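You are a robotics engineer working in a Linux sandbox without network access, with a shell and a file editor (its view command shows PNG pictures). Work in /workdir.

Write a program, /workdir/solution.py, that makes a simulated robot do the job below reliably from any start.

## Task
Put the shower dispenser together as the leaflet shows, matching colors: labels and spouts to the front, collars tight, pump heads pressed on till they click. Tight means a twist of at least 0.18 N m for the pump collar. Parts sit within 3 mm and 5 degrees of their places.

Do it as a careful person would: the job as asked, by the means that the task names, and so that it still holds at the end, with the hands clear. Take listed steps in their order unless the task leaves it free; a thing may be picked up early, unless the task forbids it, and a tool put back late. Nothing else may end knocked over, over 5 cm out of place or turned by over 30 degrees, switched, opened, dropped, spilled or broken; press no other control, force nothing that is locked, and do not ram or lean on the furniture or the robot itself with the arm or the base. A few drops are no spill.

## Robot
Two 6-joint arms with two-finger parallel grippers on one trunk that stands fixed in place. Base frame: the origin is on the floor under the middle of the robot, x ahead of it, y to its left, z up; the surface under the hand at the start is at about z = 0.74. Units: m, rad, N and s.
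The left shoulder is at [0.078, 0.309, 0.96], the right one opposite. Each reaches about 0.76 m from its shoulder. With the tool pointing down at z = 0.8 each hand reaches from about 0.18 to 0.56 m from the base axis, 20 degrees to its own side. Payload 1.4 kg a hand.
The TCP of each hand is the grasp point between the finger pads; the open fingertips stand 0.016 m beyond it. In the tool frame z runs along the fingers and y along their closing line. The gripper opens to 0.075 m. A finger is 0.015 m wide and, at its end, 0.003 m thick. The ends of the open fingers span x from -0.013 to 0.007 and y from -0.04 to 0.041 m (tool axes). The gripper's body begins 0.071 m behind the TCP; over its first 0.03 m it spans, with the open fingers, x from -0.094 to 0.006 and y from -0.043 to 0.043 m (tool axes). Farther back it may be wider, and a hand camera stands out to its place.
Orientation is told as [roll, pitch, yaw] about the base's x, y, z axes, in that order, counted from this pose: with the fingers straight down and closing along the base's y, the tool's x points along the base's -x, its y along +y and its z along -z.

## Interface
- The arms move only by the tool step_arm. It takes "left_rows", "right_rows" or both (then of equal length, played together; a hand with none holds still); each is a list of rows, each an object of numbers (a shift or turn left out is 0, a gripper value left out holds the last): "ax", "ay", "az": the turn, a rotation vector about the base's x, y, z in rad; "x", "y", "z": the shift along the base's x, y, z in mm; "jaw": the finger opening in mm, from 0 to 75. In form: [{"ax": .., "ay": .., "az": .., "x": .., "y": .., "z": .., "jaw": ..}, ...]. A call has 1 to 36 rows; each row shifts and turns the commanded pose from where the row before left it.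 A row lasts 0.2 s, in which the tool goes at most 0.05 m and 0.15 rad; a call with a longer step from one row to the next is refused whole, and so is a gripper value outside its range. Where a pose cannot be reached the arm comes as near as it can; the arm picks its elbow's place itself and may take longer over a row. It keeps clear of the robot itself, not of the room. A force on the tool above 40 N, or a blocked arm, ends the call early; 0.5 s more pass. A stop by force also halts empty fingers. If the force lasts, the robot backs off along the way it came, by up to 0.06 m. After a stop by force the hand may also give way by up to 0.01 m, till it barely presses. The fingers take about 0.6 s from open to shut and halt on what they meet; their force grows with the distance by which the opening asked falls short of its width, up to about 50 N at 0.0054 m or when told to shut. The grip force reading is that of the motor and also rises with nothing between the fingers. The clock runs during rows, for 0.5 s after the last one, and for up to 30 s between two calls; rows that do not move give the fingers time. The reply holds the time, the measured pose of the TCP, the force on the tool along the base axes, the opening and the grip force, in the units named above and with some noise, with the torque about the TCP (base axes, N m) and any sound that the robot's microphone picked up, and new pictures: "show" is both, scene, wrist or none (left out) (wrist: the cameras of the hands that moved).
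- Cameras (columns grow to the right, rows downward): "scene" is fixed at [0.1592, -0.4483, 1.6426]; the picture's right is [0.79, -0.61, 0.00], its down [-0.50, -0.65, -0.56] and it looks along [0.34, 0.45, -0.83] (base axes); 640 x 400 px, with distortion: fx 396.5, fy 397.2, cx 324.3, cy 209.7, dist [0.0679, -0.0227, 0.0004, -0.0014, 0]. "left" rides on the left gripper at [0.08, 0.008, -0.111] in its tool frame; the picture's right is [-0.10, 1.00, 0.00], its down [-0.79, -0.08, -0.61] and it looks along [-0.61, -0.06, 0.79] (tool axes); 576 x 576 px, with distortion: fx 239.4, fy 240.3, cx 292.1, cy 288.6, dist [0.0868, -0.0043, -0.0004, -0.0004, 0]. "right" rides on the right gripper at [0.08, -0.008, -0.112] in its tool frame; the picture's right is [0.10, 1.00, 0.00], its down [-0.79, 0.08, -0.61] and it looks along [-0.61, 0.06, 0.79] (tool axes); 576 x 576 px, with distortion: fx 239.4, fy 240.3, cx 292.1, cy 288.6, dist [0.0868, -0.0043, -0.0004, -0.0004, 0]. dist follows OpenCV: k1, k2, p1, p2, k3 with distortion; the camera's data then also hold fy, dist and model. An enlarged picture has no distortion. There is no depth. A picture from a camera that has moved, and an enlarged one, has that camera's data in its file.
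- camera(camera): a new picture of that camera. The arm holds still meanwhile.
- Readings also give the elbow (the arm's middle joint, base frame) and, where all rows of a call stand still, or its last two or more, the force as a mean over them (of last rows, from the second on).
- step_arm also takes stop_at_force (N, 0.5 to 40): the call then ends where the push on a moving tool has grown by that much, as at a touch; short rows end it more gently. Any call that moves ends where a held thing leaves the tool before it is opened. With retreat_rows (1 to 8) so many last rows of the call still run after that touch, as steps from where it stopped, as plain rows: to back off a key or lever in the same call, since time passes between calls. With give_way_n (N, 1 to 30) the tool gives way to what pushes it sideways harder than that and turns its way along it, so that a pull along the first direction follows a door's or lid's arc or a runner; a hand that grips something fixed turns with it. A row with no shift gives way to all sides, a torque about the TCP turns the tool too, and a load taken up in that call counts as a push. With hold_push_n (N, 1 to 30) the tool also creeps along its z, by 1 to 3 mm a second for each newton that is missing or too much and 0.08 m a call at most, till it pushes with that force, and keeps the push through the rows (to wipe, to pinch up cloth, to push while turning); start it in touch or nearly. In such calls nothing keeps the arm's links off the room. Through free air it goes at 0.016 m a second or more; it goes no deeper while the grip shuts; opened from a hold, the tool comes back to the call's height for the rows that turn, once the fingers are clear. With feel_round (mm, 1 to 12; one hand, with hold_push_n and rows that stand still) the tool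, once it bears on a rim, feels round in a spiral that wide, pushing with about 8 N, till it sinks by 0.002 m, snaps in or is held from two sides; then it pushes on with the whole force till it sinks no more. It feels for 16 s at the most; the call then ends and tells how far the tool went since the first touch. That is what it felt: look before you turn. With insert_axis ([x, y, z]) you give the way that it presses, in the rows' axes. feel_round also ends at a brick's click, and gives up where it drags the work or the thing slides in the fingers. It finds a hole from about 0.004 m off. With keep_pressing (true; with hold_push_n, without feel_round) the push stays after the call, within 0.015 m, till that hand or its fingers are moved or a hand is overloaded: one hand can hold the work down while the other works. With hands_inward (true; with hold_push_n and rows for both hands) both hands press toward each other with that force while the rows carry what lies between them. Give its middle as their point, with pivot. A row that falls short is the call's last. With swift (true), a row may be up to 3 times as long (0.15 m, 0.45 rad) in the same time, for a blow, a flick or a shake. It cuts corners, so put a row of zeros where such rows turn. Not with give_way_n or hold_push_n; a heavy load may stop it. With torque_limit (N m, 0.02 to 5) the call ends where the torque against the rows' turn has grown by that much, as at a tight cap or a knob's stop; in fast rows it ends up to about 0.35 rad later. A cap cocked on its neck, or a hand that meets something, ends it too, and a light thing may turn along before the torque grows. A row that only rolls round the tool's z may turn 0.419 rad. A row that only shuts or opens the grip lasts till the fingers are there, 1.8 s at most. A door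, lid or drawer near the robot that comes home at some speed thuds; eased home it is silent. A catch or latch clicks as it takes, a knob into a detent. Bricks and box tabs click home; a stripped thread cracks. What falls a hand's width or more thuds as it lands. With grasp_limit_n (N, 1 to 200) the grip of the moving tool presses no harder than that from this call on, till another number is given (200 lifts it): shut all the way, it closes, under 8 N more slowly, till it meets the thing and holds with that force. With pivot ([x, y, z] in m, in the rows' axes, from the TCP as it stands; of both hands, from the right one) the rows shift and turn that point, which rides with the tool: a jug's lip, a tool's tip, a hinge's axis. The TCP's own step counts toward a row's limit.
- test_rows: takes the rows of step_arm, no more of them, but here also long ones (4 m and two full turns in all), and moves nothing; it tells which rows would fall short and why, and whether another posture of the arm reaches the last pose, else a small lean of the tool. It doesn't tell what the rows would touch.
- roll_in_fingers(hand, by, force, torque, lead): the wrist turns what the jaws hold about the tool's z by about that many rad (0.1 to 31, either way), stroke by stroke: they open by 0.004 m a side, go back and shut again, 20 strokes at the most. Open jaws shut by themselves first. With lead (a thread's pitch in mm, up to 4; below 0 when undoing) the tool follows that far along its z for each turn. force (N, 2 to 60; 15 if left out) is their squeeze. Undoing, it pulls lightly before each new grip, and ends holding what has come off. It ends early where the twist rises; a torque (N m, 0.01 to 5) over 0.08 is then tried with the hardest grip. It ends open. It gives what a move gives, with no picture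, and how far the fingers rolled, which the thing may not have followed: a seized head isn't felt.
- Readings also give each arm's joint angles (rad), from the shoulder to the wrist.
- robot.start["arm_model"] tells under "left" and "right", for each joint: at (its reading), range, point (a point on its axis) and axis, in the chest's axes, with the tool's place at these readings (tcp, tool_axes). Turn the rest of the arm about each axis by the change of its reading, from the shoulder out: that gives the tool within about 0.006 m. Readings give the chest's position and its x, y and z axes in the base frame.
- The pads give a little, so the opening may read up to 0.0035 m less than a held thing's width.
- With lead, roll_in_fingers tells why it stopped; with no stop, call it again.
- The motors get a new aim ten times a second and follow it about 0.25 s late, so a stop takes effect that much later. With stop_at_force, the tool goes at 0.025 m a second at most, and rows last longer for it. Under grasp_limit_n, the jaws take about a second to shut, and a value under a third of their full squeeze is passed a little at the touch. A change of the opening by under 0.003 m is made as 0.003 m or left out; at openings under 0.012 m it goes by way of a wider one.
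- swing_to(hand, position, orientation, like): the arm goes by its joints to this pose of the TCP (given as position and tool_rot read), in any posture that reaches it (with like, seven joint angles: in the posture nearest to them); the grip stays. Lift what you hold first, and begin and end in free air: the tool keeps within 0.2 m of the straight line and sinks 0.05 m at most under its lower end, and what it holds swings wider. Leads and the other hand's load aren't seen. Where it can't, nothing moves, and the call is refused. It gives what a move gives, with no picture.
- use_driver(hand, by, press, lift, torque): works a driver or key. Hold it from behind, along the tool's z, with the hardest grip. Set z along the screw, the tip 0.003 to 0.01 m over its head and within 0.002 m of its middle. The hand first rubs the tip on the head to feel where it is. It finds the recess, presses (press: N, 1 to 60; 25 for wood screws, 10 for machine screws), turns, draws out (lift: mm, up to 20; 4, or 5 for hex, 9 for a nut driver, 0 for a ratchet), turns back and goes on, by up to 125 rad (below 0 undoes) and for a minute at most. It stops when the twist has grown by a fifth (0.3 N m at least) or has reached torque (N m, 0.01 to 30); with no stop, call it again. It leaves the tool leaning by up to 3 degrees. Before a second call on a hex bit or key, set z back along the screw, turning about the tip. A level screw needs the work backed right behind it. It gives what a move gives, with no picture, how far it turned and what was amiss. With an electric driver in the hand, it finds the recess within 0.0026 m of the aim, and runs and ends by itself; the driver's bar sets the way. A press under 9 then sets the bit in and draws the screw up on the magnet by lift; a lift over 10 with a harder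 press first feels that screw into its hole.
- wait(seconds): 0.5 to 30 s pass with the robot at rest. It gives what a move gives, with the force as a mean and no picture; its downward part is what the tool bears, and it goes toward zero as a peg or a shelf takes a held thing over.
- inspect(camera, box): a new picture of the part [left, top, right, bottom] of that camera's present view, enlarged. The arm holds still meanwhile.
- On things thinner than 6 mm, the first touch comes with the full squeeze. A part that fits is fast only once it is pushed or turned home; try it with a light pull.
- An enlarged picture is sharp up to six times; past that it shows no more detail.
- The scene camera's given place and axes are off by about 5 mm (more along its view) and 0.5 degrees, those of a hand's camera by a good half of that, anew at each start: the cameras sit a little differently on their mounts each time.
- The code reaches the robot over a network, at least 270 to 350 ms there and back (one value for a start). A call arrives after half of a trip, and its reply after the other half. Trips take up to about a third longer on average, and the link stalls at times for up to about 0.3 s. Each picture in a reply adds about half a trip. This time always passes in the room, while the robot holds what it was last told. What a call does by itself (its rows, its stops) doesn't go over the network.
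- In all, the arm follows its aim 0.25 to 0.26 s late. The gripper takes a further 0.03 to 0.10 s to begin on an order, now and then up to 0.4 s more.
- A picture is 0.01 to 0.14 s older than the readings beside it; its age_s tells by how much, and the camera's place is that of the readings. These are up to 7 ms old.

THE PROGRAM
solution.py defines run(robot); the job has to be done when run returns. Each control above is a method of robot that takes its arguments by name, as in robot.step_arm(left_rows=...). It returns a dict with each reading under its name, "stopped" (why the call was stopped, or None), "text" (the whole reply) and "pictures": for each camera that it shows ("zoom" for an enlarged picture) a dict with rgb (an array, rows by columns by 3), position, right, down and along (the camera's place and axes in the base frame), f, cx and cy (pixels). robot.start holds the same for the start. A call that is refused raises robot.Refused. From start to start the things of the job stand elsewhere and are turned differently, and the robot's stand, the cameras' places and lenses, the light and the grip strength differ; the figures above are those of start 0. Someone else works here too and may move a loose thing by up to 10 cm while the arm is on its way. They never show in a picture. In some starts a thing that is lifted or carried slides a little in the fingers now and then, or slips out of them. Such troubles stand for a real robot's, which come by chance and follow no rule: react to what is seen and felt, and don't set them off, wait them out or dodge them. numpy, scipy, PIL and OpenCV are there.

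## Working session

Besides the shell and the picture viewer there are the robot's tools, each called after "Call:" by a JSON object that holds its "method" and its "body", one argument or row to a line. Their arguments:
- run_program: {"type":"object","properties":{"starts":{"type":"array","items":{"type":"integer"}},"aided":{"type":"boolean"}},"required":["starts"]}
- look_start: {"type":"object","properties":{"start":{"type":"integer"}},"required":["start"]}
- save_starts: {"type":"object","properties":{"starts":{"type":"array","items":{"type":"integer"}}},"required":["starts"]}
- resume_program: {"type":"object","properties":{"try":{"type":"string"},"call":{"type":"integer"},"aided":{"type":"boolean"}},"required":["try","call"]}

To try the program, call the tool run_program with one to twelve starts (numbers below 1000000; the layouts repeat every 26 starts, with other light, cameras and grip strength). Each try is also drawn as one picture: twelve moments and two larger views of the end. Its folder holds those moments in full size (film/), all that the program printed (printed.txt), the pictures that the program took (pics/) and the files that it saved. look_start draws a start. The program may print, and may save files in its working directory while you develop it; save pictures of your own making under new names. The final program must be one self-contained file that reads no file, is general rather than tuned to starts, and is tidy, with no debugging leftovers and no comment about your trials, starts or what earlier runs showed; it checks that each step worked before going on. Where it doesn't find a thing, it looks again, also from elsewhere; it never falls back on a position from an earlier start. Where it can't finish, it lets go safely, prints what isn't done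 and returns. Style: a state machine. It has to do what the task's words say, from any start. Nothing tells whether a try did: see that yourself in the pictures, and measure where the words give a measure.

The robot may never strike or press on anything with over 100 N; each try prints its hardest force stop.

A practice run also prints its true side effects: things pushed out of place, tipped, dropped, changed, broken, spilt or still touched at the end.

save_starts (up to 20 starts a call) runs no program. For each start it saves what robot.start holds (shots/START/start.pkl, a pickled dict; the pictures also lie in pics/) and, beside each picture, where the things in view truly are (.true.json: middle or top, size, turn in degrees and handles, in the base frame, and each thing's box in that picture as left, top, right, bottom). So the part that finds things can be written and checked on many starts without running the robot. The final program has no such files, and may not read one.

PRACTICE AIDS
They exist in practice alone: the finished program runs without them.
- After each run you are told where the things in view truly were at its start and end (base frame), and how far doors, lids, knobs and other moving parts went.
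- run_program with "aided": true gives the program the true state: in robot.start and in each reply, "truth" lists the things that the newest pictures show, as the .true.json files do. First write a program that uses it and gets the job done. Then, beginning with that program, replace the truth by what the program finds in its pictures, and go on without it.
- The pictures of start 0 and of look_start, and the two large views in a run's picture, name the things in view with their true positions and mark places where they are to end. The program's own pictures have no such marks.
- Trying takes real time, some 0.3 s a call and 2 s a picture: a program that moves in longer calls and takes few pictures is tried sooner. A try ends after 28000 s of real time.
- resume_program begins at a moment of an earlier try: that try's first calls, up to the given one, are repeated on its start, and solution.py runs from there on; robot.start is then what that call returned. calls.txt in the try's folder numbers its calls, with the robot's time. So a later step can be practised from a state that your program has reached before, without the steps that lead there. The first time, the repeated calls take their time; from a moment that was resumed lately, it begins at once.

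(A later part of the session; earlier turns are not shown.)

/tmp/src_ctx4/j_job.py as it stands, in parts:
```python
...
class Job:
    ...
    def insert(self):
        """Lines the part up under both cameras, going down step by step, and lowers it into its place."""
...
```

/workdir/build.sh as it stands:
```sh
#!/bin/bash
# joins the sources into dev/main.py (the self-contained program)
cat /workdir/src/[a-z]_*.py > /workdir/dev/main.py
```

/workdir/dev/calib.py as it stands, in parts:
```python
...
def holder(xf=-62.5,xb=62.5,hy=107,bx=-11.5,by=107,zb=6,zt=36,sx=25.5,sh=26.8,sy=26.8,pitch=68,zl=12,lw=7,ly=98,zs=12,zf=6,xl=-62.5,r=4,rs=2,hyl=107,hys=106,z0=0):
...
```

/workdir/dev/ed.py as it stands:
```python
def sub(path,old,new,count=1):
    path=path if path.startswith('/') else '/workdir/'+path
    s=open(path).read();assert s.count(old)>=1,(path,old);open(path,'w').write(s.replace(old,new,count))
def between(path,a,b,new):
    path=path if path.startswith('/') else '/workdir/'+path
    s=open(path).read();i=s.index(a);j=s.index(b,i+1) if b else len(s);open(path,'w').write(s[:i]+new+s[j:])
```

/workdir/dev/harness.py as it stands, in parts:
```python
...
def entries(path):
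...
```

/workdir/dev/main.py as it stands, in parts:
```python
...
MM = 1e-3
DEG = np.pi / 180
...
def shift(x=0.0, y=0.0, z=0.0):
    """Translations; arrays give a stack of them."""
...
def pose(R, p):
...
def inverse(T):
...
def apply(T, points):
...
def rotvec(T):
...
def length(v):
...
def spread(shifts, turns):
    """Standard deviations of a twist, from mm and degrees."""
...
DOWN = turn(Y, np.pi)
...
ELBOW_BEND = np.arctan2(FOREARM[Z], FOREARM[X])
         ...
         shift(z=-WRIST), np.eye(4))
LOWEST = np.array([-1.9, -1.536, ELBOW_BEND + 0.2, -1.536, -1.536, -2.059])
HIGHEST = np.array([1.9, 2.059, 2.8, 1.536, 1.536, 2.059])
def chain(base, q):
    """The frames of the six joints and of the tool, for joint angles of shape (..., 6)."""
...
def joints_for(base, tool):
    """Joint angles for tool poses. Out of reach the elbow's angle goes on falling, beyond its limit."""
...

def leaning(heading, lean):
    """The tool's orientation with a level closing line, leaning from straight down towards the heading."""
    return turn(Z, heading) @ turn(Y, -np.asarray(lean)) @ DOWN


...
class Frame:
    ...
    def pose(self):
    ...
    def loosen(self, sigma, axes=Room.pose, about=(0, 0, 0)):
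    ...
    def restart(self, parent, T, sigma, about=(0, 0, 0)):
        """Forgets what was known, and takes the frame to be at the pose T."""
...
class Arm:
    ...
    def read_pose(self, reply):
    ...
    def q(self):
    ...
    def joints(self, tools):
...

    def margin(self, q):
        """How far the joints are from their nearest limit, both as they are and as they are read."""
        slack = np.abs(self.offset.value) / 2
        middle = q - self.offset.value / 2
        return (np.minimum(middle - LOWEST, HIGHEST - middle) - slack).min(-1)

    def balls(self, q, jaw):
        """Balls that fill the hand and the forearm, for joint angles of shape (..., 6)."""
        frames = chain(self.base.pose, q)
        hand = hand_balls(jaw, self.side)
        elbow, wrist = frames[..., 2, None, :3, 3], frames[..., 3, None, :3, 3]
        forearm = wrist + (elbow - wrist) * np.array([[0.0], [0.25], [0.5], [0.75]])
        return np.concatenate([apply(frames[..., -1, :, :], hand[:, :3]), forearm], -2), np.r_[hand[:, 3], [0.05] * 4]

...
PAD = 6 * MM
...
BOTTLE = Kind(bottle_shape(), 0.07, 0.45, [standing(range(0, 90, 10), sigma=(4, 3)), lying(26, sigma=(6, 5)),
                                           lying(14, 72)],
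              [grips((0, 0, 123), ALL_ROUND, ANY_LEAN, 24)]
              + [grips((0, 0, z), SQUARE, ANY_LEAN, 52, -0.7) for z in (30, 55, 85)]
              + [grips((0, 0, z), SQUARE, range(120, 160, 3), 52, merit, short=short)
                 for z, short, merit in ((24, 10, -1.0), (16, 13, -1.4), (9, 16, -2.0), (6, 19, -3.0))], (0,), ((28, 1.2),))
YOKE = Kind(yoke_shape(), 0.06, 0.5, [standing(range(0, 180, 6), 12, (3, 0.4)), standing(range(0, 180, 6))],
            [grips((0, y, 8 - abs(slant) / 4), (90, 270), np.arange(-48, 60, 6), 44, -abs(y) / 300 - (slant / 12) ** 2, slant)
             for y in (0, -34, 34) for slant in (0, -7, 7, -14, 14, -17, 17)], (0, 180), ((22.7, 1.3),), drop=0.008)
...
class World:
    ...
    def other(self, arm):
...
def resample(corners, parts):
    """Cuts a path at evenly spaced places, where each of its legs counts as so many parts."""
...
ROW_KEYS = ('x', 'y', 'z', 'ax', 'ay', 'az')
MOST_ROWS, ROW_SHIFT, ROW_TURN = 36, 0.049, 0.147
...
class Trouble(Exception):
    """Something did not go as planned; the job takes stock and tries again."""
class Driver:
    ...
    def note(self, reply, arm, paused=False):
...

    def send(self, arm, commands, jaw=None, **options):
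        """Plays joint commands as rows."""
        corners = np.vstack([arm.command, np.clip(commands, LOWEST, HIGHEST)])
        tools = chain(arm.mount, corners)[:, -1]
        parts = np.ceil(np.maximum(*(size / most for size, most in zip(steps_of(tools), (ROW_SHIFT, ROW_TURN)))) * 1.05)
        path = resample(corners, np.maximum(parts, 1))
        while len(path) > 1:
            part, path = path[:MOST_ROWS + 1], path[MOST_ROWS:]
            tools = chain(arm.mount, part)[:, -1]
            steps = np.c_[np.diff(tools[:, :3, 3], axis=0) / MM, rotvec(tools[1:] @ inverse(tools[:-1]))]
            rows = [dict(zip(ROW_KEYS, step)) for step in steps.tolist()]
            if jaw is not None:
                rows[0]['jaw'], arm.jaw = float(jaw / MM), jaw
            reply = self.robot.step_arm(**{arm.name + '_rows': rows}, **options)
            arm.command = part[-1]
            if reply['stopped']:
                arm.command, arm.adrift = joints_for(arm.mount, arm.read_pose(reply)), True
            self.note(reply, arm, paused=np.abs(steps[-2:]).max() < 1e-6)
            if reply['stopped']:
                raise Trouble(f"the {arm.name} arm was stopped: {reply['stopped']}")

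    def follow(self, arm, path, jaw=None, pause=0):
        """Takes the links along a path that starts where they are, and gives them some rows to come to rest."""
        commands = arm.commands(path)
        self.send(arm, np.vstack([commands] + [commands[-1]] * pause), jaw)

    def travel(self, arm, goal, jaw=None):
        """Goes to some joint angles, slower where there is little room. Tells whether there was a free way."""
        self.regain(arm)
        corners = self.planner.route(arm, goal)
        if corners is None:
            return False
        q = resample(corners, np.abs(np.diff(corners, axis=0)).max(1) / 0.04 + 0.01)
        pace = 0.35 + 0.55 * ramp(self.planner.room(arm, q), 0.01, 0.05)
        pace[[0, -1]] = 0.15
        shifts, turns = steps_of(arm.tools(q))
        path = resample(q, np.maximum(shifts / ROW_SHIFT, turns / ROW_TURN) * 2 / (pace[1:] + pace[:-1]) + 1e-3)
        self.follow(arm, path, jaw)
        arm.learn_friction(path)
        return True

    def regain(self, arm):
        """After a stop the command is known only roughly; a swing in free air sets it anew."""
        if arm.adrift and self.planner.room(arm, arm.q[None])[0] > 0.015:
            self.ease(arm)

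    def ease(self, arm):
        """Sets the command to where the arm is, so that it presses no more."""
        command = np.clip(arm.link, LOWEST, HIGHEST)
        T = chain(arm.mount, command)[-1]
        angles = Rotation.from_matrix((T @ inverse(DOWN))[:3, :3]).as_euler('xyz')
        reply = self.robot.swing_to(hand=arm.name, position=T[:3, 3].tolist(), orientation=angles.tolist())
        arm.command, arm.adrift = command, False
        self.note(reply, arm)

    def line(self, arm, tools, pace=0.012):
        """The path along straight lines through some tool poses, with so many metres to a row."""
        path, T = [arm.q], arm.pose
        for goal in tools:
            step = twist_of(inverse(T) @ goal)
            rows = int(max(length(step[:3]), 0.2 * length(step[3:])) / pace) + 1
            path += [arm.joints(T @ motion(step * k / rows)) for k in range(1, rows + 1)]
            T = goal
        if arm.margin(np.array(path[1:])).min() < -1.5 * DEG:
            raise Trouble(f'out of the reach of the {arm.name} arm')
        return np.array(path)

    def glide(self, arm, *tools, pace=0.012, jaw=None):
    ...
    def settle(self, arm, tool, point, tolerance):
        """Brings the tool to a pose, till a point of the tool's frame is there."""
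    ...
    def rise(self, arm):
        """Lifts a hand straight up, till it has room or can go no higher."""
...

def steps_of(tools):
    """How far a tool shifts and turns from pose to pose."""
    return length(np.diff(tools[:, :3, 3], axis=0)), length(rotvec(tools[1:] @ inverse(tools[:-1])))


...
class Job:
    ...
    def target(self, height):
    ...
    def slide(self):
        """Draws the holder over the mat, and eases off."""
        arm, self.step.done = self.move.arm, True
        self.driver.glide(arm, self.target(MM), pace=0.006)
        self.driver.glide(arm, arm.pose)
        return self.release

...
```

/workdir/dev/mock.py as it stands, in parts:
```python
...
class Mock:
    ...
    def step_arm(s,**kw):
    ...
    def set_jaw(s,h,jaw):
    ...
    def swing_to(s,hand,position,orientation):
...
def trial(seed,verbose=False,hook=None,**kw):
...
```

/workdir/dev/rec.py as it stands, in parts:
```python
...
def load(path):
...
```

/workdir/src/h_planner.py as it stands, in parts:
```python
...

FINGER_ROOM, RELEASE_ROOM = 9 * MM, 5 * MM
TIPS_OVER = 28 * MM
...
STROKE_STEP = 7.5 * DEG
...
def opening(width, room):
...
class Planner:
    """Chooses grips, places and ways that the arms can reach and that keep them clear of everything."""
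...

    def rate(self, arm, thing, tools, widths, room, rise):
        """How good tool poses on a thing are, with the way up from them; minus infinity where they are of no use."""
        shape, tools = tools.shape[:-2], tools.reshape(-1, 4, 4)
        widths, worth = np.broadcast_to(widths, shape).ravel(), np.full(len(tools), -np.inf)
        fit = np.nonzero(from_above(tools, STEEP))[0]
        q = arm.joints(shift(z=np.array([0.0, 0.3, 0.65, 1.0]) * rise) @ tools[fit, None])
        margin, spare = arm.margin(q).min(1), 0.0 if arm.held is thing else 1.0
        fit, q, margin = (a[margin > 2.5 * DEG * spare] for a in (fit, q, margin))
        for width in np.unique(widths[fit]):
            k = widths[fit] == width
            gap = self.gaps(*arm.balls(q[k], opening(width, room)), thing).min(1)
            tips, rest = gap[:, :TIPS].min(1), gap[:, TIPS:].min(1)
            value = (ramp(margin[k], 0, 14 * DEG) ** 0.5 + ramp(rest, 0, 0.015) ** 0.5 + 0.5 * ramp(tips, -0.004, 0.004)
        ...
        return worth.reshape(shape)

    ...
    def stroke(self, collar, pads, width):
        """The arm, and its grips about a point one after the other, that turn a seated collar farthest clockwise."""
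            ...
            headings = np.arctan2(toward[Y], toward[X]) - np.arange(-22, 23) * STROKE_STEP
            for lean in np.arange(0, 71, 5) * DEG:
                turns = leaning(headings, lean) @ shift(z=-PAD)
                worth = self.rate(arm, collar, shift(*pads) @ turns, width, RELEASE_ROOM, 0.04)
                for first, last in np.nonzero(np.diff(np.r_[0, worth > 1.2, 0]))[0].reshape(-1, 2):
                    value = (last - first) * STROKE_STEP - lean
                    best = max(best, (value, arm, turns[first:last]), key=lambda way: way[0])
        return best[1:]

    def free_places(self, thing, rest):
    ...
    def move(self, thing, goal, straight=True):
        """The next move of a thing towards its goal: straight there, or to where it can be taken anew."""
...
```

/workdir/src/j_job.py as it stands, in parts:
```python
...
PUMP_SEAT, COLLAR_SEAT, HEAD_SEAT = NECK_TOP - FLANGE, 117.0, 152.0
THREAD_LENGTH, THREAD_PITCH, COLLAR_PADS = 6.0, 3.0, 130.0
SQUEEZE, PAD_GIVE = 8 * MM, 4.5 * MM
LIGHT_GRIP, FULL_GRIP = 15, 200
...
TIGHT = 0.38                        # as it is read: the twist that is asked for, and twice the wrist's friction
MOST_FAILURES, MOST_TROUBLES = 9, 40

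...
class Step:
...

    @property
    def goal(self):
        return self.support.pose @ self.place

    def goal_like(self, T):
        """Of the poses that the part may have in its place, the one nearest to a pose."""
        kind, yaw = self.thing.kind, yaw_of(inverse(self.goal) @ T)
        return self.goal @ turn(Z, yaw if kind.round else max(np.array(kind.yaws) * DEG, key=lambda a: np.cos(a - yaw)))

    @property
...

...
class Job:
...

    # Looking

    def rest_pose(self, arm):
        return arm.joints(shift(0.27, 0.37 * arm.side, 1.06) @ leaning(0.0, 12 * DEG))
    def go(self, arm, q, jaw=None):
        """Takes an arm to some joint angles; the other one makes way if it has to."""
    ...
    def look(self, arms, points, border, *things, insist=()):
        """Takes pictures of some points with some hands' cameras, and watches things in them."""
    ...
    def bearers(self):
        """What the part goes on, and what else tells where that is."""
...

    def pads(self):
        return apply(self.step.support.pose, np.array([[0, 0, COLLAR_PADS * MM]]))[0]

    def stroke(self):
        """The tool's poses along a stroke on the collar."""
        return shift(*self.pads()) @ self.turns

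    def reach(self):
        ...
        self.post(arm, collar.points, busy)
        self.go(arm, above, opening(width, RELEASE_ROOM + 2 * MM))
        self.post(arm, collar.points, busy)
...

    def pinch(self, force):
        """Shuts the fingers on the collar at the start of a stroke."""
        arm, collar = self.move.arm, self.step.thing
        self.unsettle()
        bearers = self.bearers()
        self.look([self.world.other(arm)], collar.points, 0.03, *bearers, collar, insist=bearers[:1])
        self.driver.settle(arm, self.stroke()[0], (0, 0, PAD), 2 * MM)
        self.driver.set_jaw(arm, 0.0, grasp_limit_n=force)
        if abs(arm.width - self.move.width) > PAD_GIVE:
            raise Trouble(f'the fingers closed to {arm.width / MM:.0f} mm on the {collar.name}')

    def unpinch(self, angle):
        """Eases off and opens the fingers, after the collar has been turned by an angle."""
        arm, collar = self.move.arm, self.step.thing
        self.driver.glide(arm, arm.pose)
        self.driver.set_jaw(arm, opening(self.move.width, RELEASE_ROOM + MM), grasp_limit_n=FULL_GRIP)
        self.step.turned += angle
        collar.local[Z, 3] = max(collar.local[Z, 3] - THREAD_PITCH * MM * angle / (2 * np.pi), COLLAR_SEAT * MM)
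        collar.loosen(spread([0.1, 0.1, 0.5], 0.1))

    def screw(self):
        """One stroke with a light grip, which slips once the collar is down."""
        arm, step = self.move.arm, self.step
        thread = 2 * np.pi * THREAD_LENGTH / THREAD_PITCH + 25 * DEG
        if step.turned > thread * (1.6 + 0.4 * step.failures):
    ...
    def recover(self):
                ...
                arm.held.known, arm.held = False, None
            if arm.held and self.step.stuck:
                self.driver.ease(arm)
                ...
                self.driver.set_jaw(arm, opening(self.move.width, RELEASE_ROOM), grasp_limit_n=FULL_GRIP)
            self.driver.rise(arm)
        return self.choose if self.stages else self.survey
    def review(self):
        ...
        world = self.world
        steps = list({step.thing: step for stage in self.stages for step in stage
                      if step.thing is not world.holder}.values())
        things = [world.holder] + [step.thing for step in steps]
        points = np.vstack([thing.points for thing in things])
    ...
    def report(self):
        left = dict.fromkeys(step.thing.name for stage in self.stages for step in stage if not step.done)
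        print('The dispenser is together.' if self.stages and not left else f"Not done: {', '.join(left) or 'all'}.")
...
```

```bash
cd /workdir && sed -n 985,1045p runs/019_start53/log.txt | cut -c1-200; python3 dev/txt.py 019_start53 425 460 1 | cut -c1-330
```

```text
416 640   settle 1 calls [ 1.09 -0.89 -2.26]
421 653 == screw collar 1 left lean 45 head 32  cpu 66
422 653    see 422 teal bottle 0.65/107 d=0.2 0.1deg
422 653    see 422 yoke 0.71/226 d=0.5 0.2deg
422 653    see 422 pump 1 0.89/13 d=0.0 0.0deg
422 653    see 422 collar 1 0.50/178 d=1.4 0.1deg
423 655   nudge [ 0.    0.   -0.88  0.   -0.67  0.  ] err [ 0.05  0.53 -0.22 -0.08 -0.31 -0.13] lead [-0.29 -0.63 -0.47 -0.21 -0.37  0.44]
424 656   nudge [ 0.    0.   -1.02  1.11  0.    0.47] err [-0.45  0.38 -0.05  0.28  0.08  0.13] lead [ 0.3  -0.69 -0.59  0.29 -0.26  0.39]
425 658   nudge [0.   0.   0.   0.   1.72 1.38] err [ 0.06 -0.03 -0.24  0.27  0.11  0.03] lead [ 0.09 -0.31 -0.06 -0.13  0.63  0.54]
425 658   settle 3 calls [-0.13  1.03  0.22]
430 671 == screw collar 1 left lean 44 head 32  cpu 67
431 671    see 431 teal bottle 0.62/107 d=0.7 0.2deg
431 671    see 431 yoke 0.67/249 d=1.0 0.3deg
431 671    see 431 pump 1 0.00/0 d=0.0 0.0deg
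431 671    see 431 collar 1 0.53/168 d=1.2 0.2deg
432 672   settle 1 calls [-1.09 -0.62  1.94]
437 685 == screw collar 1 left lean 44 head 32  cpu 67
438 685    see 438 teal bottle 0.64/103 d=1.2 0.7deg
438 685    see 438 yoke 0.52/248 d=0.6 0.5deg
438 685    see 438 pump 1 0.00/0 d=0.0 0.0deg
438 685    see 438 collar 1 0.46/167 d=1.4 0.4deg
438 685    doubt
438 685    see 438 yoke 0.72/238 d=1.5 0.8deg
438 685    see 438 collar 1 0.51/191 d=2.8 0.4deg
438 685    see 438 teal bottle 0.63/105 d=1.2 0.7deg
438 685    see 438 pump 1 0.00/0 d=0.0 0.0deg
440 689   nudge [ 0.    0.    0.   -1.11  0.57  0.  ] err [ 0.1   0.   -0.26 -0.21 -0.02  0.  ] lead [-0.28 -0.19  0.35 -1.32  0.67  0.24]
440 689   settle 2 calls [ 1.96 -0.09 -0.26]
445 698 == cinch collar 1 left lean 41 head 27  cpu 67
446 698    see 446 teal bottle 0.67/104 d=1.4 0.2deg
446 698    see 446 yoke 0.61/201 d=0.3 0.7deg
446 698    see 446 pump 1 0.00/0 d=0.0 0.0deg
446 698    see 446 collar 1 0.63/126 d=1.2 0.3deg
449 703   nudge [ 0.    0.    0.9   1.11  3.06 10.38] err [  0.     0.76  -5.43   0.22  -3.68 -14.06] lead [-0.12 -1.11  9.78  0.28  4.34 14.66]
450 704 TROUBLE out of the reach of the left arm
450 704 == recover collar 1 left lean 42 head 17  cpu 67
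450 704 == choose collar 1 left lean 42 head 17  cpu 67
450 704 == reach collar 3 left lean 42 head 17  cpu 67
452 706 TROUBLE row 1 steps farther than a row can; nothing moved
452 706 == recover collar 3 right lean 53 head 60  cpu 68
452 706 == choose collar 3 right lean 53 head 60  cpu 68
452 706 == reach collar 2 right lean 53 head 60  cpu 68
453 706 TROUBLE row 1 steps farther than a row can; nothing moved
453 706 == recover collar 2 right lean 53 head 60  cpu 68
453 706 == choose collar 2 right lean 53 head 60  cpu 68
453 706 == reach collar 1 right lean 53 head 60  cpu 68
455 708 TROUBLE row 1 steps farther than a row can; nothing moved
455 708 == recover collar 1 left lean 43 head 15  cpu 68
455 708 == choose collar 1 left lean 43 head 15  cpu 68
455 708 == reach collar 3 left lean 43 head 15  cpu 68
456 708 TROUBLE row 1 steps farther than a row can; nothing moved
456 708 == recover collar 3 right lean 61 head 50  cpu 69
456 708 == choose collar 3 right lean 61 head 50  cpu 69
456 708 == reach collar 2 right lean 61 head 50  cpu 69
457 708 TROUBLE row 1 steps farther than a row can; nothing moved
457 708 == recover collar 2 right lean 61 head 50  cpu 69
457 708 == choose collar 2 right lean 61 head 50  cpu 69
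457 708 == reach collar 1 right lean 61 head 50  cpu 69
458 708 TROUBLE row 1 steps farther than a row can; nothing moved
019_start53 425 step_arm left 5 [ 37.  63.   0.  35.  68. 133.  63.] 
019_start53 426 step_arm left 1 [ 37.  64.   0.  33.  70. 133.  63.] 
019_start53 427 step_arm left 17 [ 19.  62.   0.  41.  66.  50. -61.] 
019_start53 428 step_arm left 1 [ 19.  61.   0.  40.  64.  50. -61.] 
019_start53 429 step_arm left 1 [ 19.  61.   0.  39.  65.  50. -61.] 
019_start53 430 step_arm left 17 [ 37.  61.   0.  39.  66. 132.  61.] 
019_start53 432 step_arm left 1 [ 37.  62.   0.  36.  66. 132.  61.] 
019_start53 433 step_arm left 1 [ 37.  62.   0.  37.  66. 133.  61.] 
019_start53 434 step_arm left 17 [ 19.  63.   0.  39.  67.  50. -61.] 
019_start53 435 step_arm left 2 [ 19.  61.   0.  39.  65.  50. -60.] 
019_start53 436 step_arm left 1 [ 19.  61.   0.  38.  66.  50. -60.] 
019_start53 437 step_arm left 17 [ 37.  63.   0.  35.  68. 132.  61.] 
019_start53 439 step_arm left 3 [ 37.  66.   0.  29.  71. 133.  62.] 
019_start53 440 step_arm left 5 [ 37.  66.   0.  28.  70. 133.  62.] 
019_start53 441 step_arm left 1 [ 37.  66.   0.  28.  70. 134.  62.] 
019_start53 442 step_arm left 5 [ 34.  42.   0.  72.  24. 117.  27.] 
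019_start53 443 step_arm left 3 [ 34.  42.   0.  74.  26. 118.  26.] 
019_start53 444 step_arm left 1 [ 34.  42.   0.  75.  27. 118.  26.] 
019_start53 445 step_arm left 5 [ 36.  72.   0.  17.  78. 129.  54.] 
019_start53 447 step_arm left 6 [ 37.  65.   0.  27.  69. 131.  55.] 
019_start53 448 step_arm left 3 [ 37.  69.   0.  20.  74. 129.  50.] 
019_start53 449 step_arm left 16 [ 37.  69.   0.  19.  73. 129.  47.] 
019_start53 450 step_arm left 7 [ 37.  69.   0.  18.  74. 128.  43.] 
019_start53 451 step_arm left 17 [ 37.  69.   0.  19.  75. 127.  40.] 
019_start53 454 step_arm right 3 [ 16. -17.   0. 131.   8.  61. -14.] 
```

```bash
cd /workdir && cp -r src src_ctx8 && python3 - <<'E'
import sys;sys.path.insert(0,'dev')
from ed import *
sub('src/a_geometry.py',"LOWEST = np.array([-1.9, -1.536, ELBOW_BEND + 0.2, -1.536, -1.536, -2.059])","LEAST_BEND = 0.28\nLOWEST = np.array([-1.9, -1.536, ELBOW_BEND + LEAST_BEND, -1.536, -1.536, -2.059])")
sub('src/a_geometry.py','''def leaning(heading, lean):''','''def within_limits(q):
    """Joint angles brought within their limits. An elbow that is too straight is bent so that the hand draws back."""
    return np.clip(q + np.maximum(LOWEST - q, 0)[..., 2:3] * [0, -0.49, 1, -0.51, 0, 0], LOWEST, HIGHEST)


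def leaning(heading, lean):''')
between('src/e_arm.py','    def margin(self, q):','    def balls(','''    def margin(self, q):
        """How far the joints are from their nearest limit, both as they are and as they are read. The elbow's way to
        the full stretch counts by the reach that it gains."""
        middle, slack = q - self.offset.value / 2, np.abs(self.offset.value) / 2
        below, above = middle - slack - LOWEST, HIGHEST - middle - slack
        bend = below[..., 2] + LEAST_BEND
        below[..., 2] = 0.75 * (bend * np.abs(bend) - LEAST_BEND ** 2)
        return np.minimum(below, above).min(-1)

''')
between('src/i_driver.py','    def send(self','    def follow(','''    def send(self, arm, commands, jaw=None, **options):
        """Plays joint commands as rows."""
        path = np.vstack([arm.command, within_limits(commands)])
        for _ in range(3):
            path = resample(path, np.maximum(np.ceil(rows_for(chain(arm.mount, path)[:, -1])), 1))
        while len(path) > 1:
            part, path = path[:MOST_ROWS + 1], path[MOST_ROWS:]
            tools = chain(arm.mount, part)[:, -1]
            steps = np.c_[np.diff(tools[:, :3, 3], axis=0) / MM, rotvec(tools[1:] @ inverse(tools[:-1]))]
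            rows = [dict(zip(ROW_KEYS, step)) for step in steps.tolist()]
            if jaw is not None:
                rows[0]['jaw'], arm.jaw = float(jaw / MM), jaw
            reply = self.robot.step_arm(**{arm.name + '_rows': rows}, **options)
            stop = reply['stopped'] or next((key for key in reply if 'out of reach' in key), None)
            arm.command = joints_for(arm.mount, arm.read_pose(reply)) if stop else part[-1]
            self.note(reply, arm, paused=np.abs(steps[-2:]).max() < 1e-6)
            if stop:
                arm.adrift = True
                raise Trouble(f'the {arm.name} arm was stopped: {stop}')

''')
sub('src/i_driver.py',"        self.regain(arm)\n","")
sub('src/i_driver.py',"""        shifts, turns = steps_of(arm.tools(q))
        path = resample(q, np.maximum(shifts / ROW_SHIFT, turns / ROW_TURN) * 2 / (pace[1:] + pace[:-1]) + 1e-3)
""","""        path = resample(q, rows_for(arm.tools(q)) * 2 / (pace[1:] + pace[:-1]) + 1e-3)
""")
between('src/i_driver.py','    def regain(','    def line(','''    def ease(self, arm):
        """Sets the command anew to where the arm is, after a stop or a push have left it known only roughly."""
        command, arm.adrift = within_limits(arm.link), False
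        T = chain(arm.mount, command)[-1]
        angles = Rotation.from_matrix((T @ inverse(DOWN))[:3, :3]).as_euler('xyz')
        reply = self.robot.swing_to(hand=arm.name, position=T[:3, 3].tolist(), orientation=angles.tolist())
        arm.command = command
        self.note(reply, arm)

    def relax(self, arm):
        """Takes back what the commands lead by, so that the arm presses no more."""
        self.follow(arm, np.array([arm.q, arm.q]))

''')
between('src/i_driver.py','def steps_of(tools):',None,'''def rows_for(tools):
    """How many rows it takes at the least to get a tool from pose to pose."""
    return np.maximum(length(np.diff(tools[:, :3, 3], axis=0)) / ROW_SHIFT,
                      length(rotvec(tools[1:] @ inverse(tools[:-1]))) / ROW_TURN)

''')
sub('src/j_job.py',"""        self.driver.glide(arm, self.target(MM), pace=0.006)
        self.driver.glide(arm, arm.pose)
""","""        self.driver.glide(arm, self.target(MM), pace=0.006)
        self.driver.relax(arm)
""")
E
grep -n "steps_of" -r src dev/*.py | grep -v main.py; python3 - <<'E'
import sys,glob,pickle
sys.path.insert(0,'/workdir/dev')
for f in sorted(glob.glob('/workdir/runs/01[2-9]*/rec.pkl')):
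    out=[]
    with open(f,'rb') as fh:
        while True:
            try: n,name,kw,r,_=pickle.load(fh)
            except Exception: break
            for k in r:
                if 'reach' in k or 'short' in k: out.append((n,k[:22],str(r[k])[:60]))
    if out: print(f,out[:8])
E
```

```text
/workdir/runs/019_start53/rec.pkl [(444, 'left hand out of reach', "row 1 (row 1: the arm can't take that pose from this posture"), (445, 'left hand out of reach', "row 5 (row 5: the arm can't take that pose from this posture"), (448, 'left hand out of reach', "row 1 (row 1: the arm can't take that pose from this posture"), (449, 'left hand out of reach', "row 2 (row 2: the arm can't take that pose from this posture"), (450, 'left hand out of reach', "row 1 (row 1: the arm can't take that pose from this posture"), (451, 'left hand out of reach', "row 1 (row 1: the arm can't take that pose from this posture")]
```

```bash
cd /workdir && cat /tmp/t13.py; python3 dev/tr.py 019_start53 436 452 collar | cut -c1-250; python3 - <<'E'
import sys;sys.path.insert(0,'/workdir/dev')
from harness import *
for n,name,kw,r,_ in entries('/workdir/runs/019_start53/rec.pkl'):
    if 439<=n<=445 and name=='step_arm':
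        print(n,r['left_tool_rot'],[ {k:round(v,3) for k,v in row.items()} for row in kw['left_rows']][:5]); print([ (k,v) for k,v in r.items() if 'reach' in k])
E
```

```text
import sys,glob;sys.path.insert(0,'/workdir/dev')
from harness import *
for run in sys.argv[1:]:
    cmd={};rows_out=[]
    for n,name,kw,r,_ in entries(f'/workdir/runs/{run}/rec.pkl'):
        def rd(h): return pose(Rotation.from_euler('xyz',r[h+'_tool_rot']).as_matrix(),r[h+'_position'])@DOWN
        if name=='start': cmd={h:rd(h) for h in SIDES};continue
        if name=='swing_to': cmd[kw['hand']]=pose(Rotation.from_euler('xyz',kw['orientation']).as_matrix(),kw['position'])@DOWN
        if name!='step_arm': continue
        h='left' if 'left_rows' in kw else 'right';M_=shift(.06,.3*SIDES[h],.96);path=[]
        for row in kw[h+'_rows']:
            T=cmd[h];cmd[h]=pose(Rotation.from_rotvec([row[k] for k in('ax','ay','az')]).as_matrix()@T[:3,:3],T[:3,3]+np.array([row[k] for k in 'xyz'])*MM);path.append(joints_for(M_,cmd[h]))
        if r['stopped']: cmd[h]=rd(h);continue
        q=np.degrees(path[-1]);l=np.degrees(joints_for(M_,rd(h)));d=length((cmd[h]-rd(h))[:3,3])*1e3;emin=np.degrees(np.min(path,0)[2])
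        if (emin<36 or d>30) and not kw.get('hold_push_n') and n<452+1000*(run!='019_start53'): print(run,n,h[0],len(path),'emin %.0f'%emin,'cmd',q.round(),'read-cmd',(l-q).round(1),'d %.0f'%d,'OUT' if any('out of reach' in k for k in r) else '')
436 step l t681 n1 p[541, 47, 879] F[2, -1, 1] Tz-0.03 w42.8 g0 | pumpcol (536, 43, 881) y-176 t0 | pumpcol (536, -25, 887) y-71 t0 | pumpcol (535, -93, 887) y-69 t0
437 step l t685 n17 p[540, 45, 881] F[-4, 3, 0] Tz-0.04 w42.8 g1 | pumpcol (538, 36, 883) y-176 t4 | pumpcol (536, -27, 888) y-71 t1 | pumpcol (535, -95, 888) y-69 t1
438 insp r | pumpcol (538, 37, 883) y-176 t3
439 step l t688 n3 p[543, 36, 884] F[5, -4, 1] Tz-0.03 w42.8 g0 | pumpcol (541, 39, 883) y-176 t3 | pumpcol (536, -25, 887) y-71 t0 | pumpcol (535, -93, 887) y-69 t0
440 step l t689 n5 p[549, 35, 887] F[2, -3, 0] Tz0.02 w42.8 g0
441 step l t691 n1 p[549, 36, 888] F[2, -1, 1] Tz0.01 w31.7 g14 | pumpcol (544, 37, 884) y-176 t5 | pumpcol (536, -27, 888) y-71 t1 | pumpcol (535, -95, 888) y-69 t1
442 step l t693 n5 p[567, 31, 917] F[-3, 2, 8] Tz0.16 w31.3 g10 | pumpcol (536, 43, 881) y178 t0 | pumpcol (536, -25, 887) y-71 t0 | pumpcol (535, -93, 887) y-69 t0
443 step l t694 n3 p[552, 44, 895] F[-6, 4, -4] Tz0.00 w31.3 g11 | pumpcol (549, 39, 901) y-179 t6 | pumpcol (542, -28, 894) y-71 t4 | pumpcol (540, -96, 891) y-69 t3
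444 step l t696 n1 p[550, 45, 894] F[1, -1, 0] Tz0.00 w43.0 g0 | pumpcol (537, 44, 881) y-180 t0 | pumpcol (535, -25, 887) y-70 t0 | pumpcol (535, -93, 887) y-69 t0
445 step l t698 n5 p[542, 43, 877] F[0, 0, 0] Tz-0.06 w43.0 g0 | pumpcol (537, 36, 883) y-180 t4 | pumpcol (536, -28, 888) y-71 t2 | pumpcol (535, -96, 888) y-69 t1
446 insp r | pumpcol (535, -96, 888) y-69 t2
447 step l t700 n6 p[551, 30, 903] F[5, -3, 3] Tz-0.04 w43.0 g1 | pumpcol (532, 40, 883) y-180 t3 | pumpcol (536, -25, 887) y-71 t0 | pumpcol (535, -93, 887) y-69 t0
448 step l t702 n3 p[544, 30, 890] F[1, -2, 0] Tz0.04 w43.0 g0 | pumpcol (537, 39, 882) y-180 t2
449 step l t703 n16 p[547, 28, 905] F[4, -2, 3] Tz-0.01 w42.8 g0 | pumpcol (533, 44, 882) y-180 t2
450 step l t704 n7 p[544, 27, 905] F[3, -1, 3] Tz0.01 w43.0 g0 | pumpcol (532, 44, 882) y-180 t3
451 step l t706 n17 p[543, 33, 906] F[-2, 3, 3] Tz0.07 w75.0 g0 | pumpcol (537, 43, 881) y-180 t0 | pumpcol (535, -25, 887) y-70 t0 | pumpcol (535, -92, 887) y-70 t0
439 [0.138, -0.767, 0.464] [{'x': -5.251, 'y': 2.075, 'z': -6.344, 'ax': 0.01, 'ay': 0.042, 'az': -0.004}, {'x': 2.655, 'y': -6.429, 'z': 1.949, 'ax': -0.017, 'ay': -0.015, 'az': -0.002}, {'x': 4.404, 'y': -3.073, 'z': 3.998, 'ax': -0.003, 'ay': -0.025, 'az': 0.003}]
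[]
440 [0.11, -0.787, 0.487] [{'x': 2.652, 'y': 2.71, 'z': 2.827, 'ax': 0.008, 'ay': -0.009, 'az': 0.003}, {'x': 2.977, 'y': -1.363, 'z': 1.445, 'ax': -0.004, 'ay': -0.017, 'az': 0.002}, {'x': 2.025, 'y': -0.626, 'z': 0.82, 'ax': -0.002, 'ay': -0.011, 'az': 0.001}, {'x': 0.0, 'y': 0.0, 'z': 0.0, 'ax': 0.0, 'ay': -0.0, 'az': -0.0}, {'x': 0.0, 'y': 0.0, 'z': 0.0, 'ax': 0.0, 'ay': -0.0, 'az': -0.0}]
[]
441 [0.121, -0.792, 0.48] [{'x': 0.0, 'y': 0.0, 'z': 0.0, 'ax': 0.0, 'ay': -0.0, 'az': -0.0, 'jaw': 0.0}]
[]
442 [-0.01, -0.853, 0.077] [{'x': -5.842, 'y': 2.985, 'z': -10.533, 'ax': -0.002, 'ay': 0.061, 'az': -0.074}, {'x': -8.931, 'y': 5.225, 'z': -10.883, 'ax': -0.004, 'ay': 0.056, 'az': -0.078}, {'x': -1.495, 'y': 1.85, 'z': -2.413, 'ax': -0.009, 'ay': 0.012, 'az': -0.13}, {'x': -1.169, 'y': 1.754, 'z': -2.188, 'ax': -0.011, 'ay': 0.012, 'az': -0.129}, {'x': -0.952, 'y': 1.487, 'z': -1.94, 'ax': -0.012, 'ay': 0.013, 'az': -0.128}]
[]
443 [0.085, -0.785, 0.002] [{'x': 17.075, 'y': -7.846, 'z': 25.546, 'ax': -0.04, 'ay': -0.098, 'az': 0.021}, {'x': 15.428, 'y': -6.917, 'z': 27.568, 'ax': -0.043, 'ay': -0.097, 'az': 0.023}, {'x': -0.17, 'y': 0.429, 'z': -1.037, 'ax': 0.002, 'ay': 0.003, 'az': -0.001}]
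[]
444 [0.098, -0.78, -0.011] [{'x': 0.0, 'y': 0.0, 'z': 0.0, 'ax': -0.0, 'ay': -0.0, 'az': -0.0, 'jaw': 43.0}]
[('left hand out of reach, approached as far as the arm can', "row 1 (row 1: the arm can't take that pose from this posture; short by 0.0 m and 0.087 rad)")]
445 [0.235, -0.684, 0.312] [{'x': -18.468, 'y': 10.248, 'z': -22.047, 'ax': 0.074, 'ay': 0.072, 'az': -0.009}, {'x': -2.319, 'y': -6.979, 'z': -12.016, 'ax': -0.007, 'ay': 0.036, 'az': 0.122}, {'x': 0.034, 'y': -0.145, 'z': 1.584, 'ax': 0.009, 'ay': -0.011, 'az': 0.128}, {'x': 0.104, 'y': -0.104, 'z': 1.795, 'ax': 0.008, 'ay': -0.011, 'az': 0.128}, {'x': 0.066, 'y': -0.021, 'z': 2.072, 'ax': 0.007, 'ay': -0.011, 'az': 0.128}]
[('left hand out of reach, approached as far as the arm can', "row 5 (row 5: the arm can't take that pose from this posture; short by 0.002 m and 0.087 rad)")]
```

```bash
cd /workdir && python3 - <<'E'
import sys;sys.path.insert(0,'dev')
from ed import *
P='src/h_planner.py';J='src/j_job.py'
sub(P,"FINGER_ROOM, RELEASE_ROOM = 9 * MM, 5 * MM","FINGER_ROOM, RELEASE_ROOM = 9 * MM, 5 * MM")
sub(P,"def rate(self, arm, thing, tools, widths, room, rise):","def rate(self, arm, thing, tools, widths, room, rise, least=2.5 * DEG):")
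sub(P,"margin > 2.5 * DEG * spare]","margin > least * spare]")
sub(P,"worth = self.rate(arm, collar, shift(*pads) @ turns, width, RELEASE_ROOM, 0.04)","worth = self.rate(arm, collar, shift(*pads) @ turns, width, FINGER_ROOM, 0.04, 8 * DEG)")
between(J,'    def pads(self):','    def stroke(self):','''    def pads(self):
        """Where the fingers hold a collar on a bottle that stands upright in its socket."""
        socket = next(step.goal for step in self.steps if step.thing is self.step.support)
        return apply(socket, np.array([[0, 0, COLLAR_PADS * MM]]))[0]

''')
sub(J,"        self.go(arm, above, opening(width, RELEASE_ROOM + 2 * MM))","        self.go(arm, above, opening(width, FINGER_ROOM))")
between(J,'    def pinch(self, force):','    def screw(self):','''    def pinch(self, force):
        """Shuts the fingers on the collar at the start of a stroke."""
        world, arm, collar = self.world, self.move.arm, self.step.thing
        world.holder.loosen(spread([1.5, 1.5, 0], [0, 0, 0.7]))
        self.look([world.other(arm)], np.vstack([collar.points, self.step.support.points]), 0.02, world.holder,
                  *self.bearers(), collar, insist=[world.holder])
        self.driver.settle(arm, self.stroke()[0], (0, 0, PAD), 2 * MM)
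        self.driver.set_jaw(arm, 0.0, grasp_limit_n=force)
        if abs(arm.width - self.move.width) > PAD_GIVE:
            raise Trouble(f'the fingers closed to {arm.width / MM:.0f} mm on the {collar.name}')

    def unpinch(self, angle):
        """Eases off and opens the fingers after the collar has been turned by an angle, which rocks the bottles."""
        arm, collar = self.move.arm, self.step.thing
        self.driver.relax(arm)
        self.driver.set_jaw(arm, opening(self.move.width, FINGER_ROOM), grasp_limit_n=FULL_GRIP)
        self.step.turned += angle
        collar.local[Z, 3] = max(collar.local[Z, 3] - THREAD_PITCH * MM * angle / (2 * np.pi), COLLAR_SEAT * MM)
        collar.loosen(spread([0.1, 0.1, 0.5], 0.1))
        for step in self.steps:
            if step.thing.kind in ROCKING:
                step.thing.restart(step.support, step.nearest_goal, ROCKING[step.thing.kind])

''')
sub(J,"MOST_FAILURES, MOST_TROUBLES = 9, 40","ROCKING = {BOTTLE: spread([0.5, 0.5, 0.3], 1.0), YOKE: spread([2, 2, 0.6], [0.5, 1.0, 1.0])}\nMOST_FAILURES, MOST_TROUBLES = 9, 40")
sub(J,"""    # Looking

""","""    @property
    def steps(self):
        return [step for stage in self.stages for step in stage]

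    # Looking

""")
sub(J,"""        steps = list({step.thing: step for stage in self.stages for step in stage
                      if step.thing is not world.holder}.values())
""","""        steps = list({step.thing: step for step in self.steps if step.thing is not world.holder}.values())
""")
sub(J,"left = dict.fromkeys(step.thing.name for stage in self.stages for step in stage if not step.done)","left = dict.fromkeys(step.thing.name for step in self.steps if not step.done)")
between(J,"            if arm.held and self.step.stuck:","            self.driver.rise(arm)","""            if arm.adrift:
                self.driver.ease(arm)
            if arm.held and self.step.stuck:
                self.driver.relax(arm)
                return self.release
            if self.move and arm is self.move.arm and not arm.held and arm.jaw < self.move.width:
                self.driver.relax(arm)
                self.driver.set_jaw(arm, opening(self.move.width, RELEASE_ROOM), grasp_limit_n=FULL_GRIP)
""")
E
./build.sh; cat > /tmp/t20.py <<'E'
import sys;sys.path.insert(0,'/workdir/dev')
from mock import *
s0=Planner.stroke
def st(p,c,pads,w):
    a,t=s0(p,c,pads,w);q=a.joints(shift(*pads)@t);print('   stroke',pads.round(3),a.name,len(t),'lean %.0f'%np.degrees(np.arccos(-t[0,2,2])),'elbow %.0f'%np.degrees(q[:,2].min()));return a,t
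Planner.stroke=st
for s in range(int(sys.argv[1]),int(sys.argv[2])): trial(s)
E
(python3 /tmp/t20.py 0 4 > /tmp/o1 2>&1 &  python3 /tmp/t20.py 4 8 > /tmp/o2 2>&1; wait); cat /tmp/o1 /tmp/o2 | cut -c1-330
```

```text
   stroke [0.58 0.05 0.89] left 15 lean 50 elbow 58
   stroke [ 0.58 -0.02  0.89] right 9 lean 40 elbow 57
   stroke [ 0.58 -0.09  0.89] right 16 lean 50 elbow 55
The dispenser is together.
0 [ 0.55 -0.02] placed 14  t=1231 cpu=65 pics=251 trR36 hoR41* boL15* boL38* boL53* boR30 boR0* boL83* boR37 boL1* boL37 yoL55 puR53 puR48 puR48 coR48 coR42 coR34 heR42 heL1* heL42 heR42 {('right', 'pump 3'): (-11, 555), ('right', 'yoke'): (-3, 555), ('right', 'collar 3'): (-8, 555), ('right', 'orange bottle'): (-5, 555)}  [9, 1
   stroke [0.53 0.05 0.89] left 17 lean 40 elbow 55
   stroke [ 0.53 -0.02  0.89] right 15 lean 40 elbow 58
   stroke [ 0.53 -0.08  0.89] right 19 lean 40 elbow 55
The dispenser is together.
1 [ 0.5  -0.02] placed 14  t=1031 cpu=48 pics=216 trR18 hoR30* boL37* boL43 boL44* boR23 boL67 yoR42 puR48 puR42 puR41 coR40 coR35 coR30 heL48 heR42 heL1* heL30 {('right', 'yoke'): (-1, 437), ('right', 'pump 3'): (-10, 438), ('right', 'collar 3'): (-3, 437), ('right', 'collar 2'): (-1, 438), ('right', 'pump 2'): (-7, 449)}  [8, 
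   stroke [0.51 0.2  0.89] left 21 lean 20 elbow 64
   stroke [0.51 0.14 0.89] left 21 lean 35 elbow 60
   stroke [0.51 0.07 0.89] left 17 lean 30 elbow 57
The dispenser is together.
2 [0.45 0.13] placed 14  t=957 cpu=28 pics=202 trL1 boL22 boL15 boL15 yoL24 puL54 puL59 puR47 coL18 coL34 coL41 heL24 heL12 heL18   [6, 6, 8]
   stroke [0.54 0.1  0.89] left 19 lean 35 elbow 56
   stroke [0.53 0.03 0.89] left 15 lean 35 elbow 55
   stroke [ 0.53 -0.04  0.89] right 17 lean 40 elbow 54
The dispenser is together.
3 [0.5  0.03] placed 14  t=1006 cpu=36 pics=213 trL18 hoL30* boL37 boL30 boL22* boL22 yoL42 puR53 puR47 puR42 coL40 coR35 coR29 heL47 heL31 heL0* heL24 {('right', 'collar 3'): (-1, 478)}  [7, 9, 8]
   stroke [0.53 0.14 0.89] left 19 lean 25 elbow 57
   stroke [0.53 0.07 0.89] left 17 lean 35 elbow 58
   stroke [0.53 0.   0.89] right 19 lean 70 elbow 52
The dispenser is together.
4 [0.5  0.08] placed 14  t=989 cpu=40 pics=212 trL5 hoL24* boL37* boL29 boL7* boL29 boL22 yoL36 puR60 puR54 puR48 coL40 coR41 coR36 heL37 heL30 heL24 {('right', 'yoke'): (-5, 451)}  [7, 8, 7]
   stroke [0.52 0.06 0.89] left 17 lean 35 elbow 55
   stroke [ 0.52 -0.01  0.89] right 15 lean 40 elbow 61
   stroke [ 0.53 -0.08  0.89] right 19 lean 35 elbow 55
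The dispenser is together.
5 [ 0.45 -0.02] placed 14  t=961 cpu=34 pics=206 trR5 boL45 boL37 boL29 yoL48 puR48 puR42 puR36 coR41 coR30 coR24 heL1* heR36 heL30 heR23 {('right', 'collar 2'): (-2, 409), ('right', 'pump 3'): (-8, 408), ('right', 'collar 3'): (-1, 409), ('right', 'pump 2'): (-2, 421)}  [8, 9, 7]
   stroke [0.47 0.1  0.89] left 21 lean 15 elbow 66
   stroke [0.47 0.04 0.89] left 21 lean 35 elbow 57
   stroke [ 0.47 -0.03  0.89] right 21 lean 35 elbow 61
The dispenser is together.
6 [0.4  0.03] placed 14  t=898 cpu=28 pics=195 trL1 boL29 boL7 boL15 yoL30 puR47 puR35 puR29 coL30 coR28 coR28 heL30 heL24 heL18   [6, 6, 6]
   stroke [0.47 0.2  0.89] left 31 lean 5 elbow 72
   stroke [0.47 0.13 0.89] left 31 lean 5 elbow 62
   stroke [0.47 0.07 0.89] left 21 lean 15 elbow 61
The dispenser is together.
7 [0.4  0.13] placed 14  t=923 cpu=28 pics=192 trL2 boL15 boL6 boL15 yoL5 puL47 puL54 puR42 coL12 coL30 coL28 heL18 heL12 heL12 {('left', 'pump 2'): (-3, 314)}  [5, 5, 6]
```

```bash
cd /workdir && python3 - <<'E'
import sys;sys.path.insert(0,'dev')
from ed import *
P='src/h_planner.py';J='src/j_job.py'
sub(P,"def rate(self, arm, thing, tools, widths, room, rise, least=2.5 * DEG):","def rate(self, arm, thing, tools, widths, room, rise):")
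sub(P,"margin > least * spare]","margin > 2.5 * DEG * spare]")
between(P,"            for lean in np.arange(0, 71, 5) * DEG:","                    best = max(best, (value","""            for lean in np.arange(0, 71, 5) * DEG:
                turns = leaning(headings, lean) @ shift(z=-PAD)
                tools = shift(*pads) @ turns
                good = self.rate(arm, collar, tools, width, FINGER_ROOM, 0.04) > 1.2
                good &= arm.margin(arm.joints(tools)) > 8 * DEG
                for first, last in np.nonzero(np.diff(np.r_[0, good, 0]))[0].reshape(-1, 2):
                    value = (last - first) * STROKE_STEP - lean - 3 * max(lean - 50 * DEG, 0)
""")
E
./build.sh; sed -i "s/'elbow %.0f'%np.degrees(q\[:,2\].min())/'elbow %.0f'%np.degrees(q[:,2].min()),np.degrees(q[[0,-1]]).round()/" /tmp/t20.py; (python3 /tmp/t20.py 0 2 > /tmp/o1 2>&1 &  python3 /tmp/t20.py 9 11 > /tmp/o2 2>&1; wait); cat /tmp/o1 /tmp/o2 | cut -c1-230
```

```text
   stroke [0.58 0.05 0.89] left 15 lean 45 elbow 50 [[-34.  54.  50.  49.  38.  51.]
 [-18.  54.  50.  49. -38. -51.]]
   stroke [ 0.58 -0.02  0.89] right 11 lean 40 elbow 51 [[ 24.  54.  51.  43.  26.  35.]
 [ 35.  54.  51.  43. -26. -35.]]
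   stroke [ 0.58 -0.09  0.89] right 17 lean 45 elbow 48 [[ 15.  56.  48.  56.  41.  61.]
 [ 32.  56.  48.  56. -41. -61.]]
The dispenser is together.
0 [ 0.55 -0.02] placed 14  t=1193 cpu=65 pics=246 trR36 hoR41* boL15* boL38* boL53* boR30 boR0* boL83* boR37 boL1* boL37 yoL55 puR53 puR48 puR48 coR48 coR42 coR34 heR42 heL0* heL42 heR42 {('left', 'yoke'): (-2, 462), ('right', 'yo
   stroke [0.53 0.05 0.89] left 19 lean 45 elbow 48 [[-37.  56.  48.  64.  44.  72.]
 [-18.  56.  48.  64. -43. -72.]]
   stroke [ 0.53 -0.02  0.89] right 15 lean 35 elbow 50 [[ 25.  53.  50.  57.  29.  53.]
 [ 36.  53.  50.  57. -29. -53.]]
   stroke [ 0.53 -0.08  0.89] right 19 lean 35 elbow 51 [[ 17.  52.  51.  66.  34.  71.]
 [ 31.  52.  51.  66. -33. -71.]]
The dispenser is together.
1 [ 0.5  -0.02] placed 14  t=1026 cpu=48 pics=215 trR18 hoR30* boL37* boL43 boL44* boR23 boL67 yoR42 puR48 puR42 puR41 coR40 coR35 coR30 heL48 heR42 heL1* heL30 {('right', 'pump 2'): (-3, 444)}  [7, 9, 7]
   stroke [0.58 0.1  0.89] left 16 lean 45 elbow 48 [[-30.  50.  60.  45.  38.  51.]
 [-13.  56.  48.  57. -41. -61.]]
   stroke [0.58 0.03 0.89] left 11 lean 40 elbow 52 [[-34.  54.  52.  43.  26.  35.]
 [-23.  54.  52.  44. -25. -35.]]
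   stroke [ 0.58 -0.04  0.89] right 15 lean 50 elbow 54 [[ 17.  54.  54.  42.  42.  50.]
 [ 35.  54.  54.  42. -42. -50.]]
The dispenser is together.
9 [0.55 0.03] placed 14  t=1099 cpu=49 pics=227 trR48 hoL42* boL14* boL30 boL54* boR37 boL76* boR46 yoL48 puR65 puR54 puR48 coR6* coR47 coR41 coL36 heL48 heL42 heL36 {('left', 'yoke'): (-3, 419), ('left', 'pump 1'): (-2, 433)}  [8
   stroke [0.59 0.05 0.89] left 15 lean 50 elbow 56 [[-35.  53.  56.  42.  42.  50.]
 [-16.  53.  56.  42. -42. -50.]]
   stroke [ 0.59 -0.02  0.89] right 9 lean 40 elbow 51 [[ 24.  55.  51.  40.  21.  27.]
 [ 32.  55.  51.  40. -21. -28.]]
   stroke [ 0.59 -0.09  0.89] right 16 lean 50 elbow 49 [[ 12.  57.  49.  53.  46.  60.]
 [ 31.  50.  62.  39. -42. -50.]]
The dispenser is together.
10 [ 0.55 -0.02] placed 14  t=1106 cpu=56 pics=230 trR42 hoR42* boL52 boL45* boL55* boL0* boL15* boL38 boL15* boR67 yoL55 puR60 puR54 puR53 coR46 coR41 coR36 heL53 heR42 heL42 {('left', 'teal bottle'): (-1, 418), ('right', 'yoke')
```

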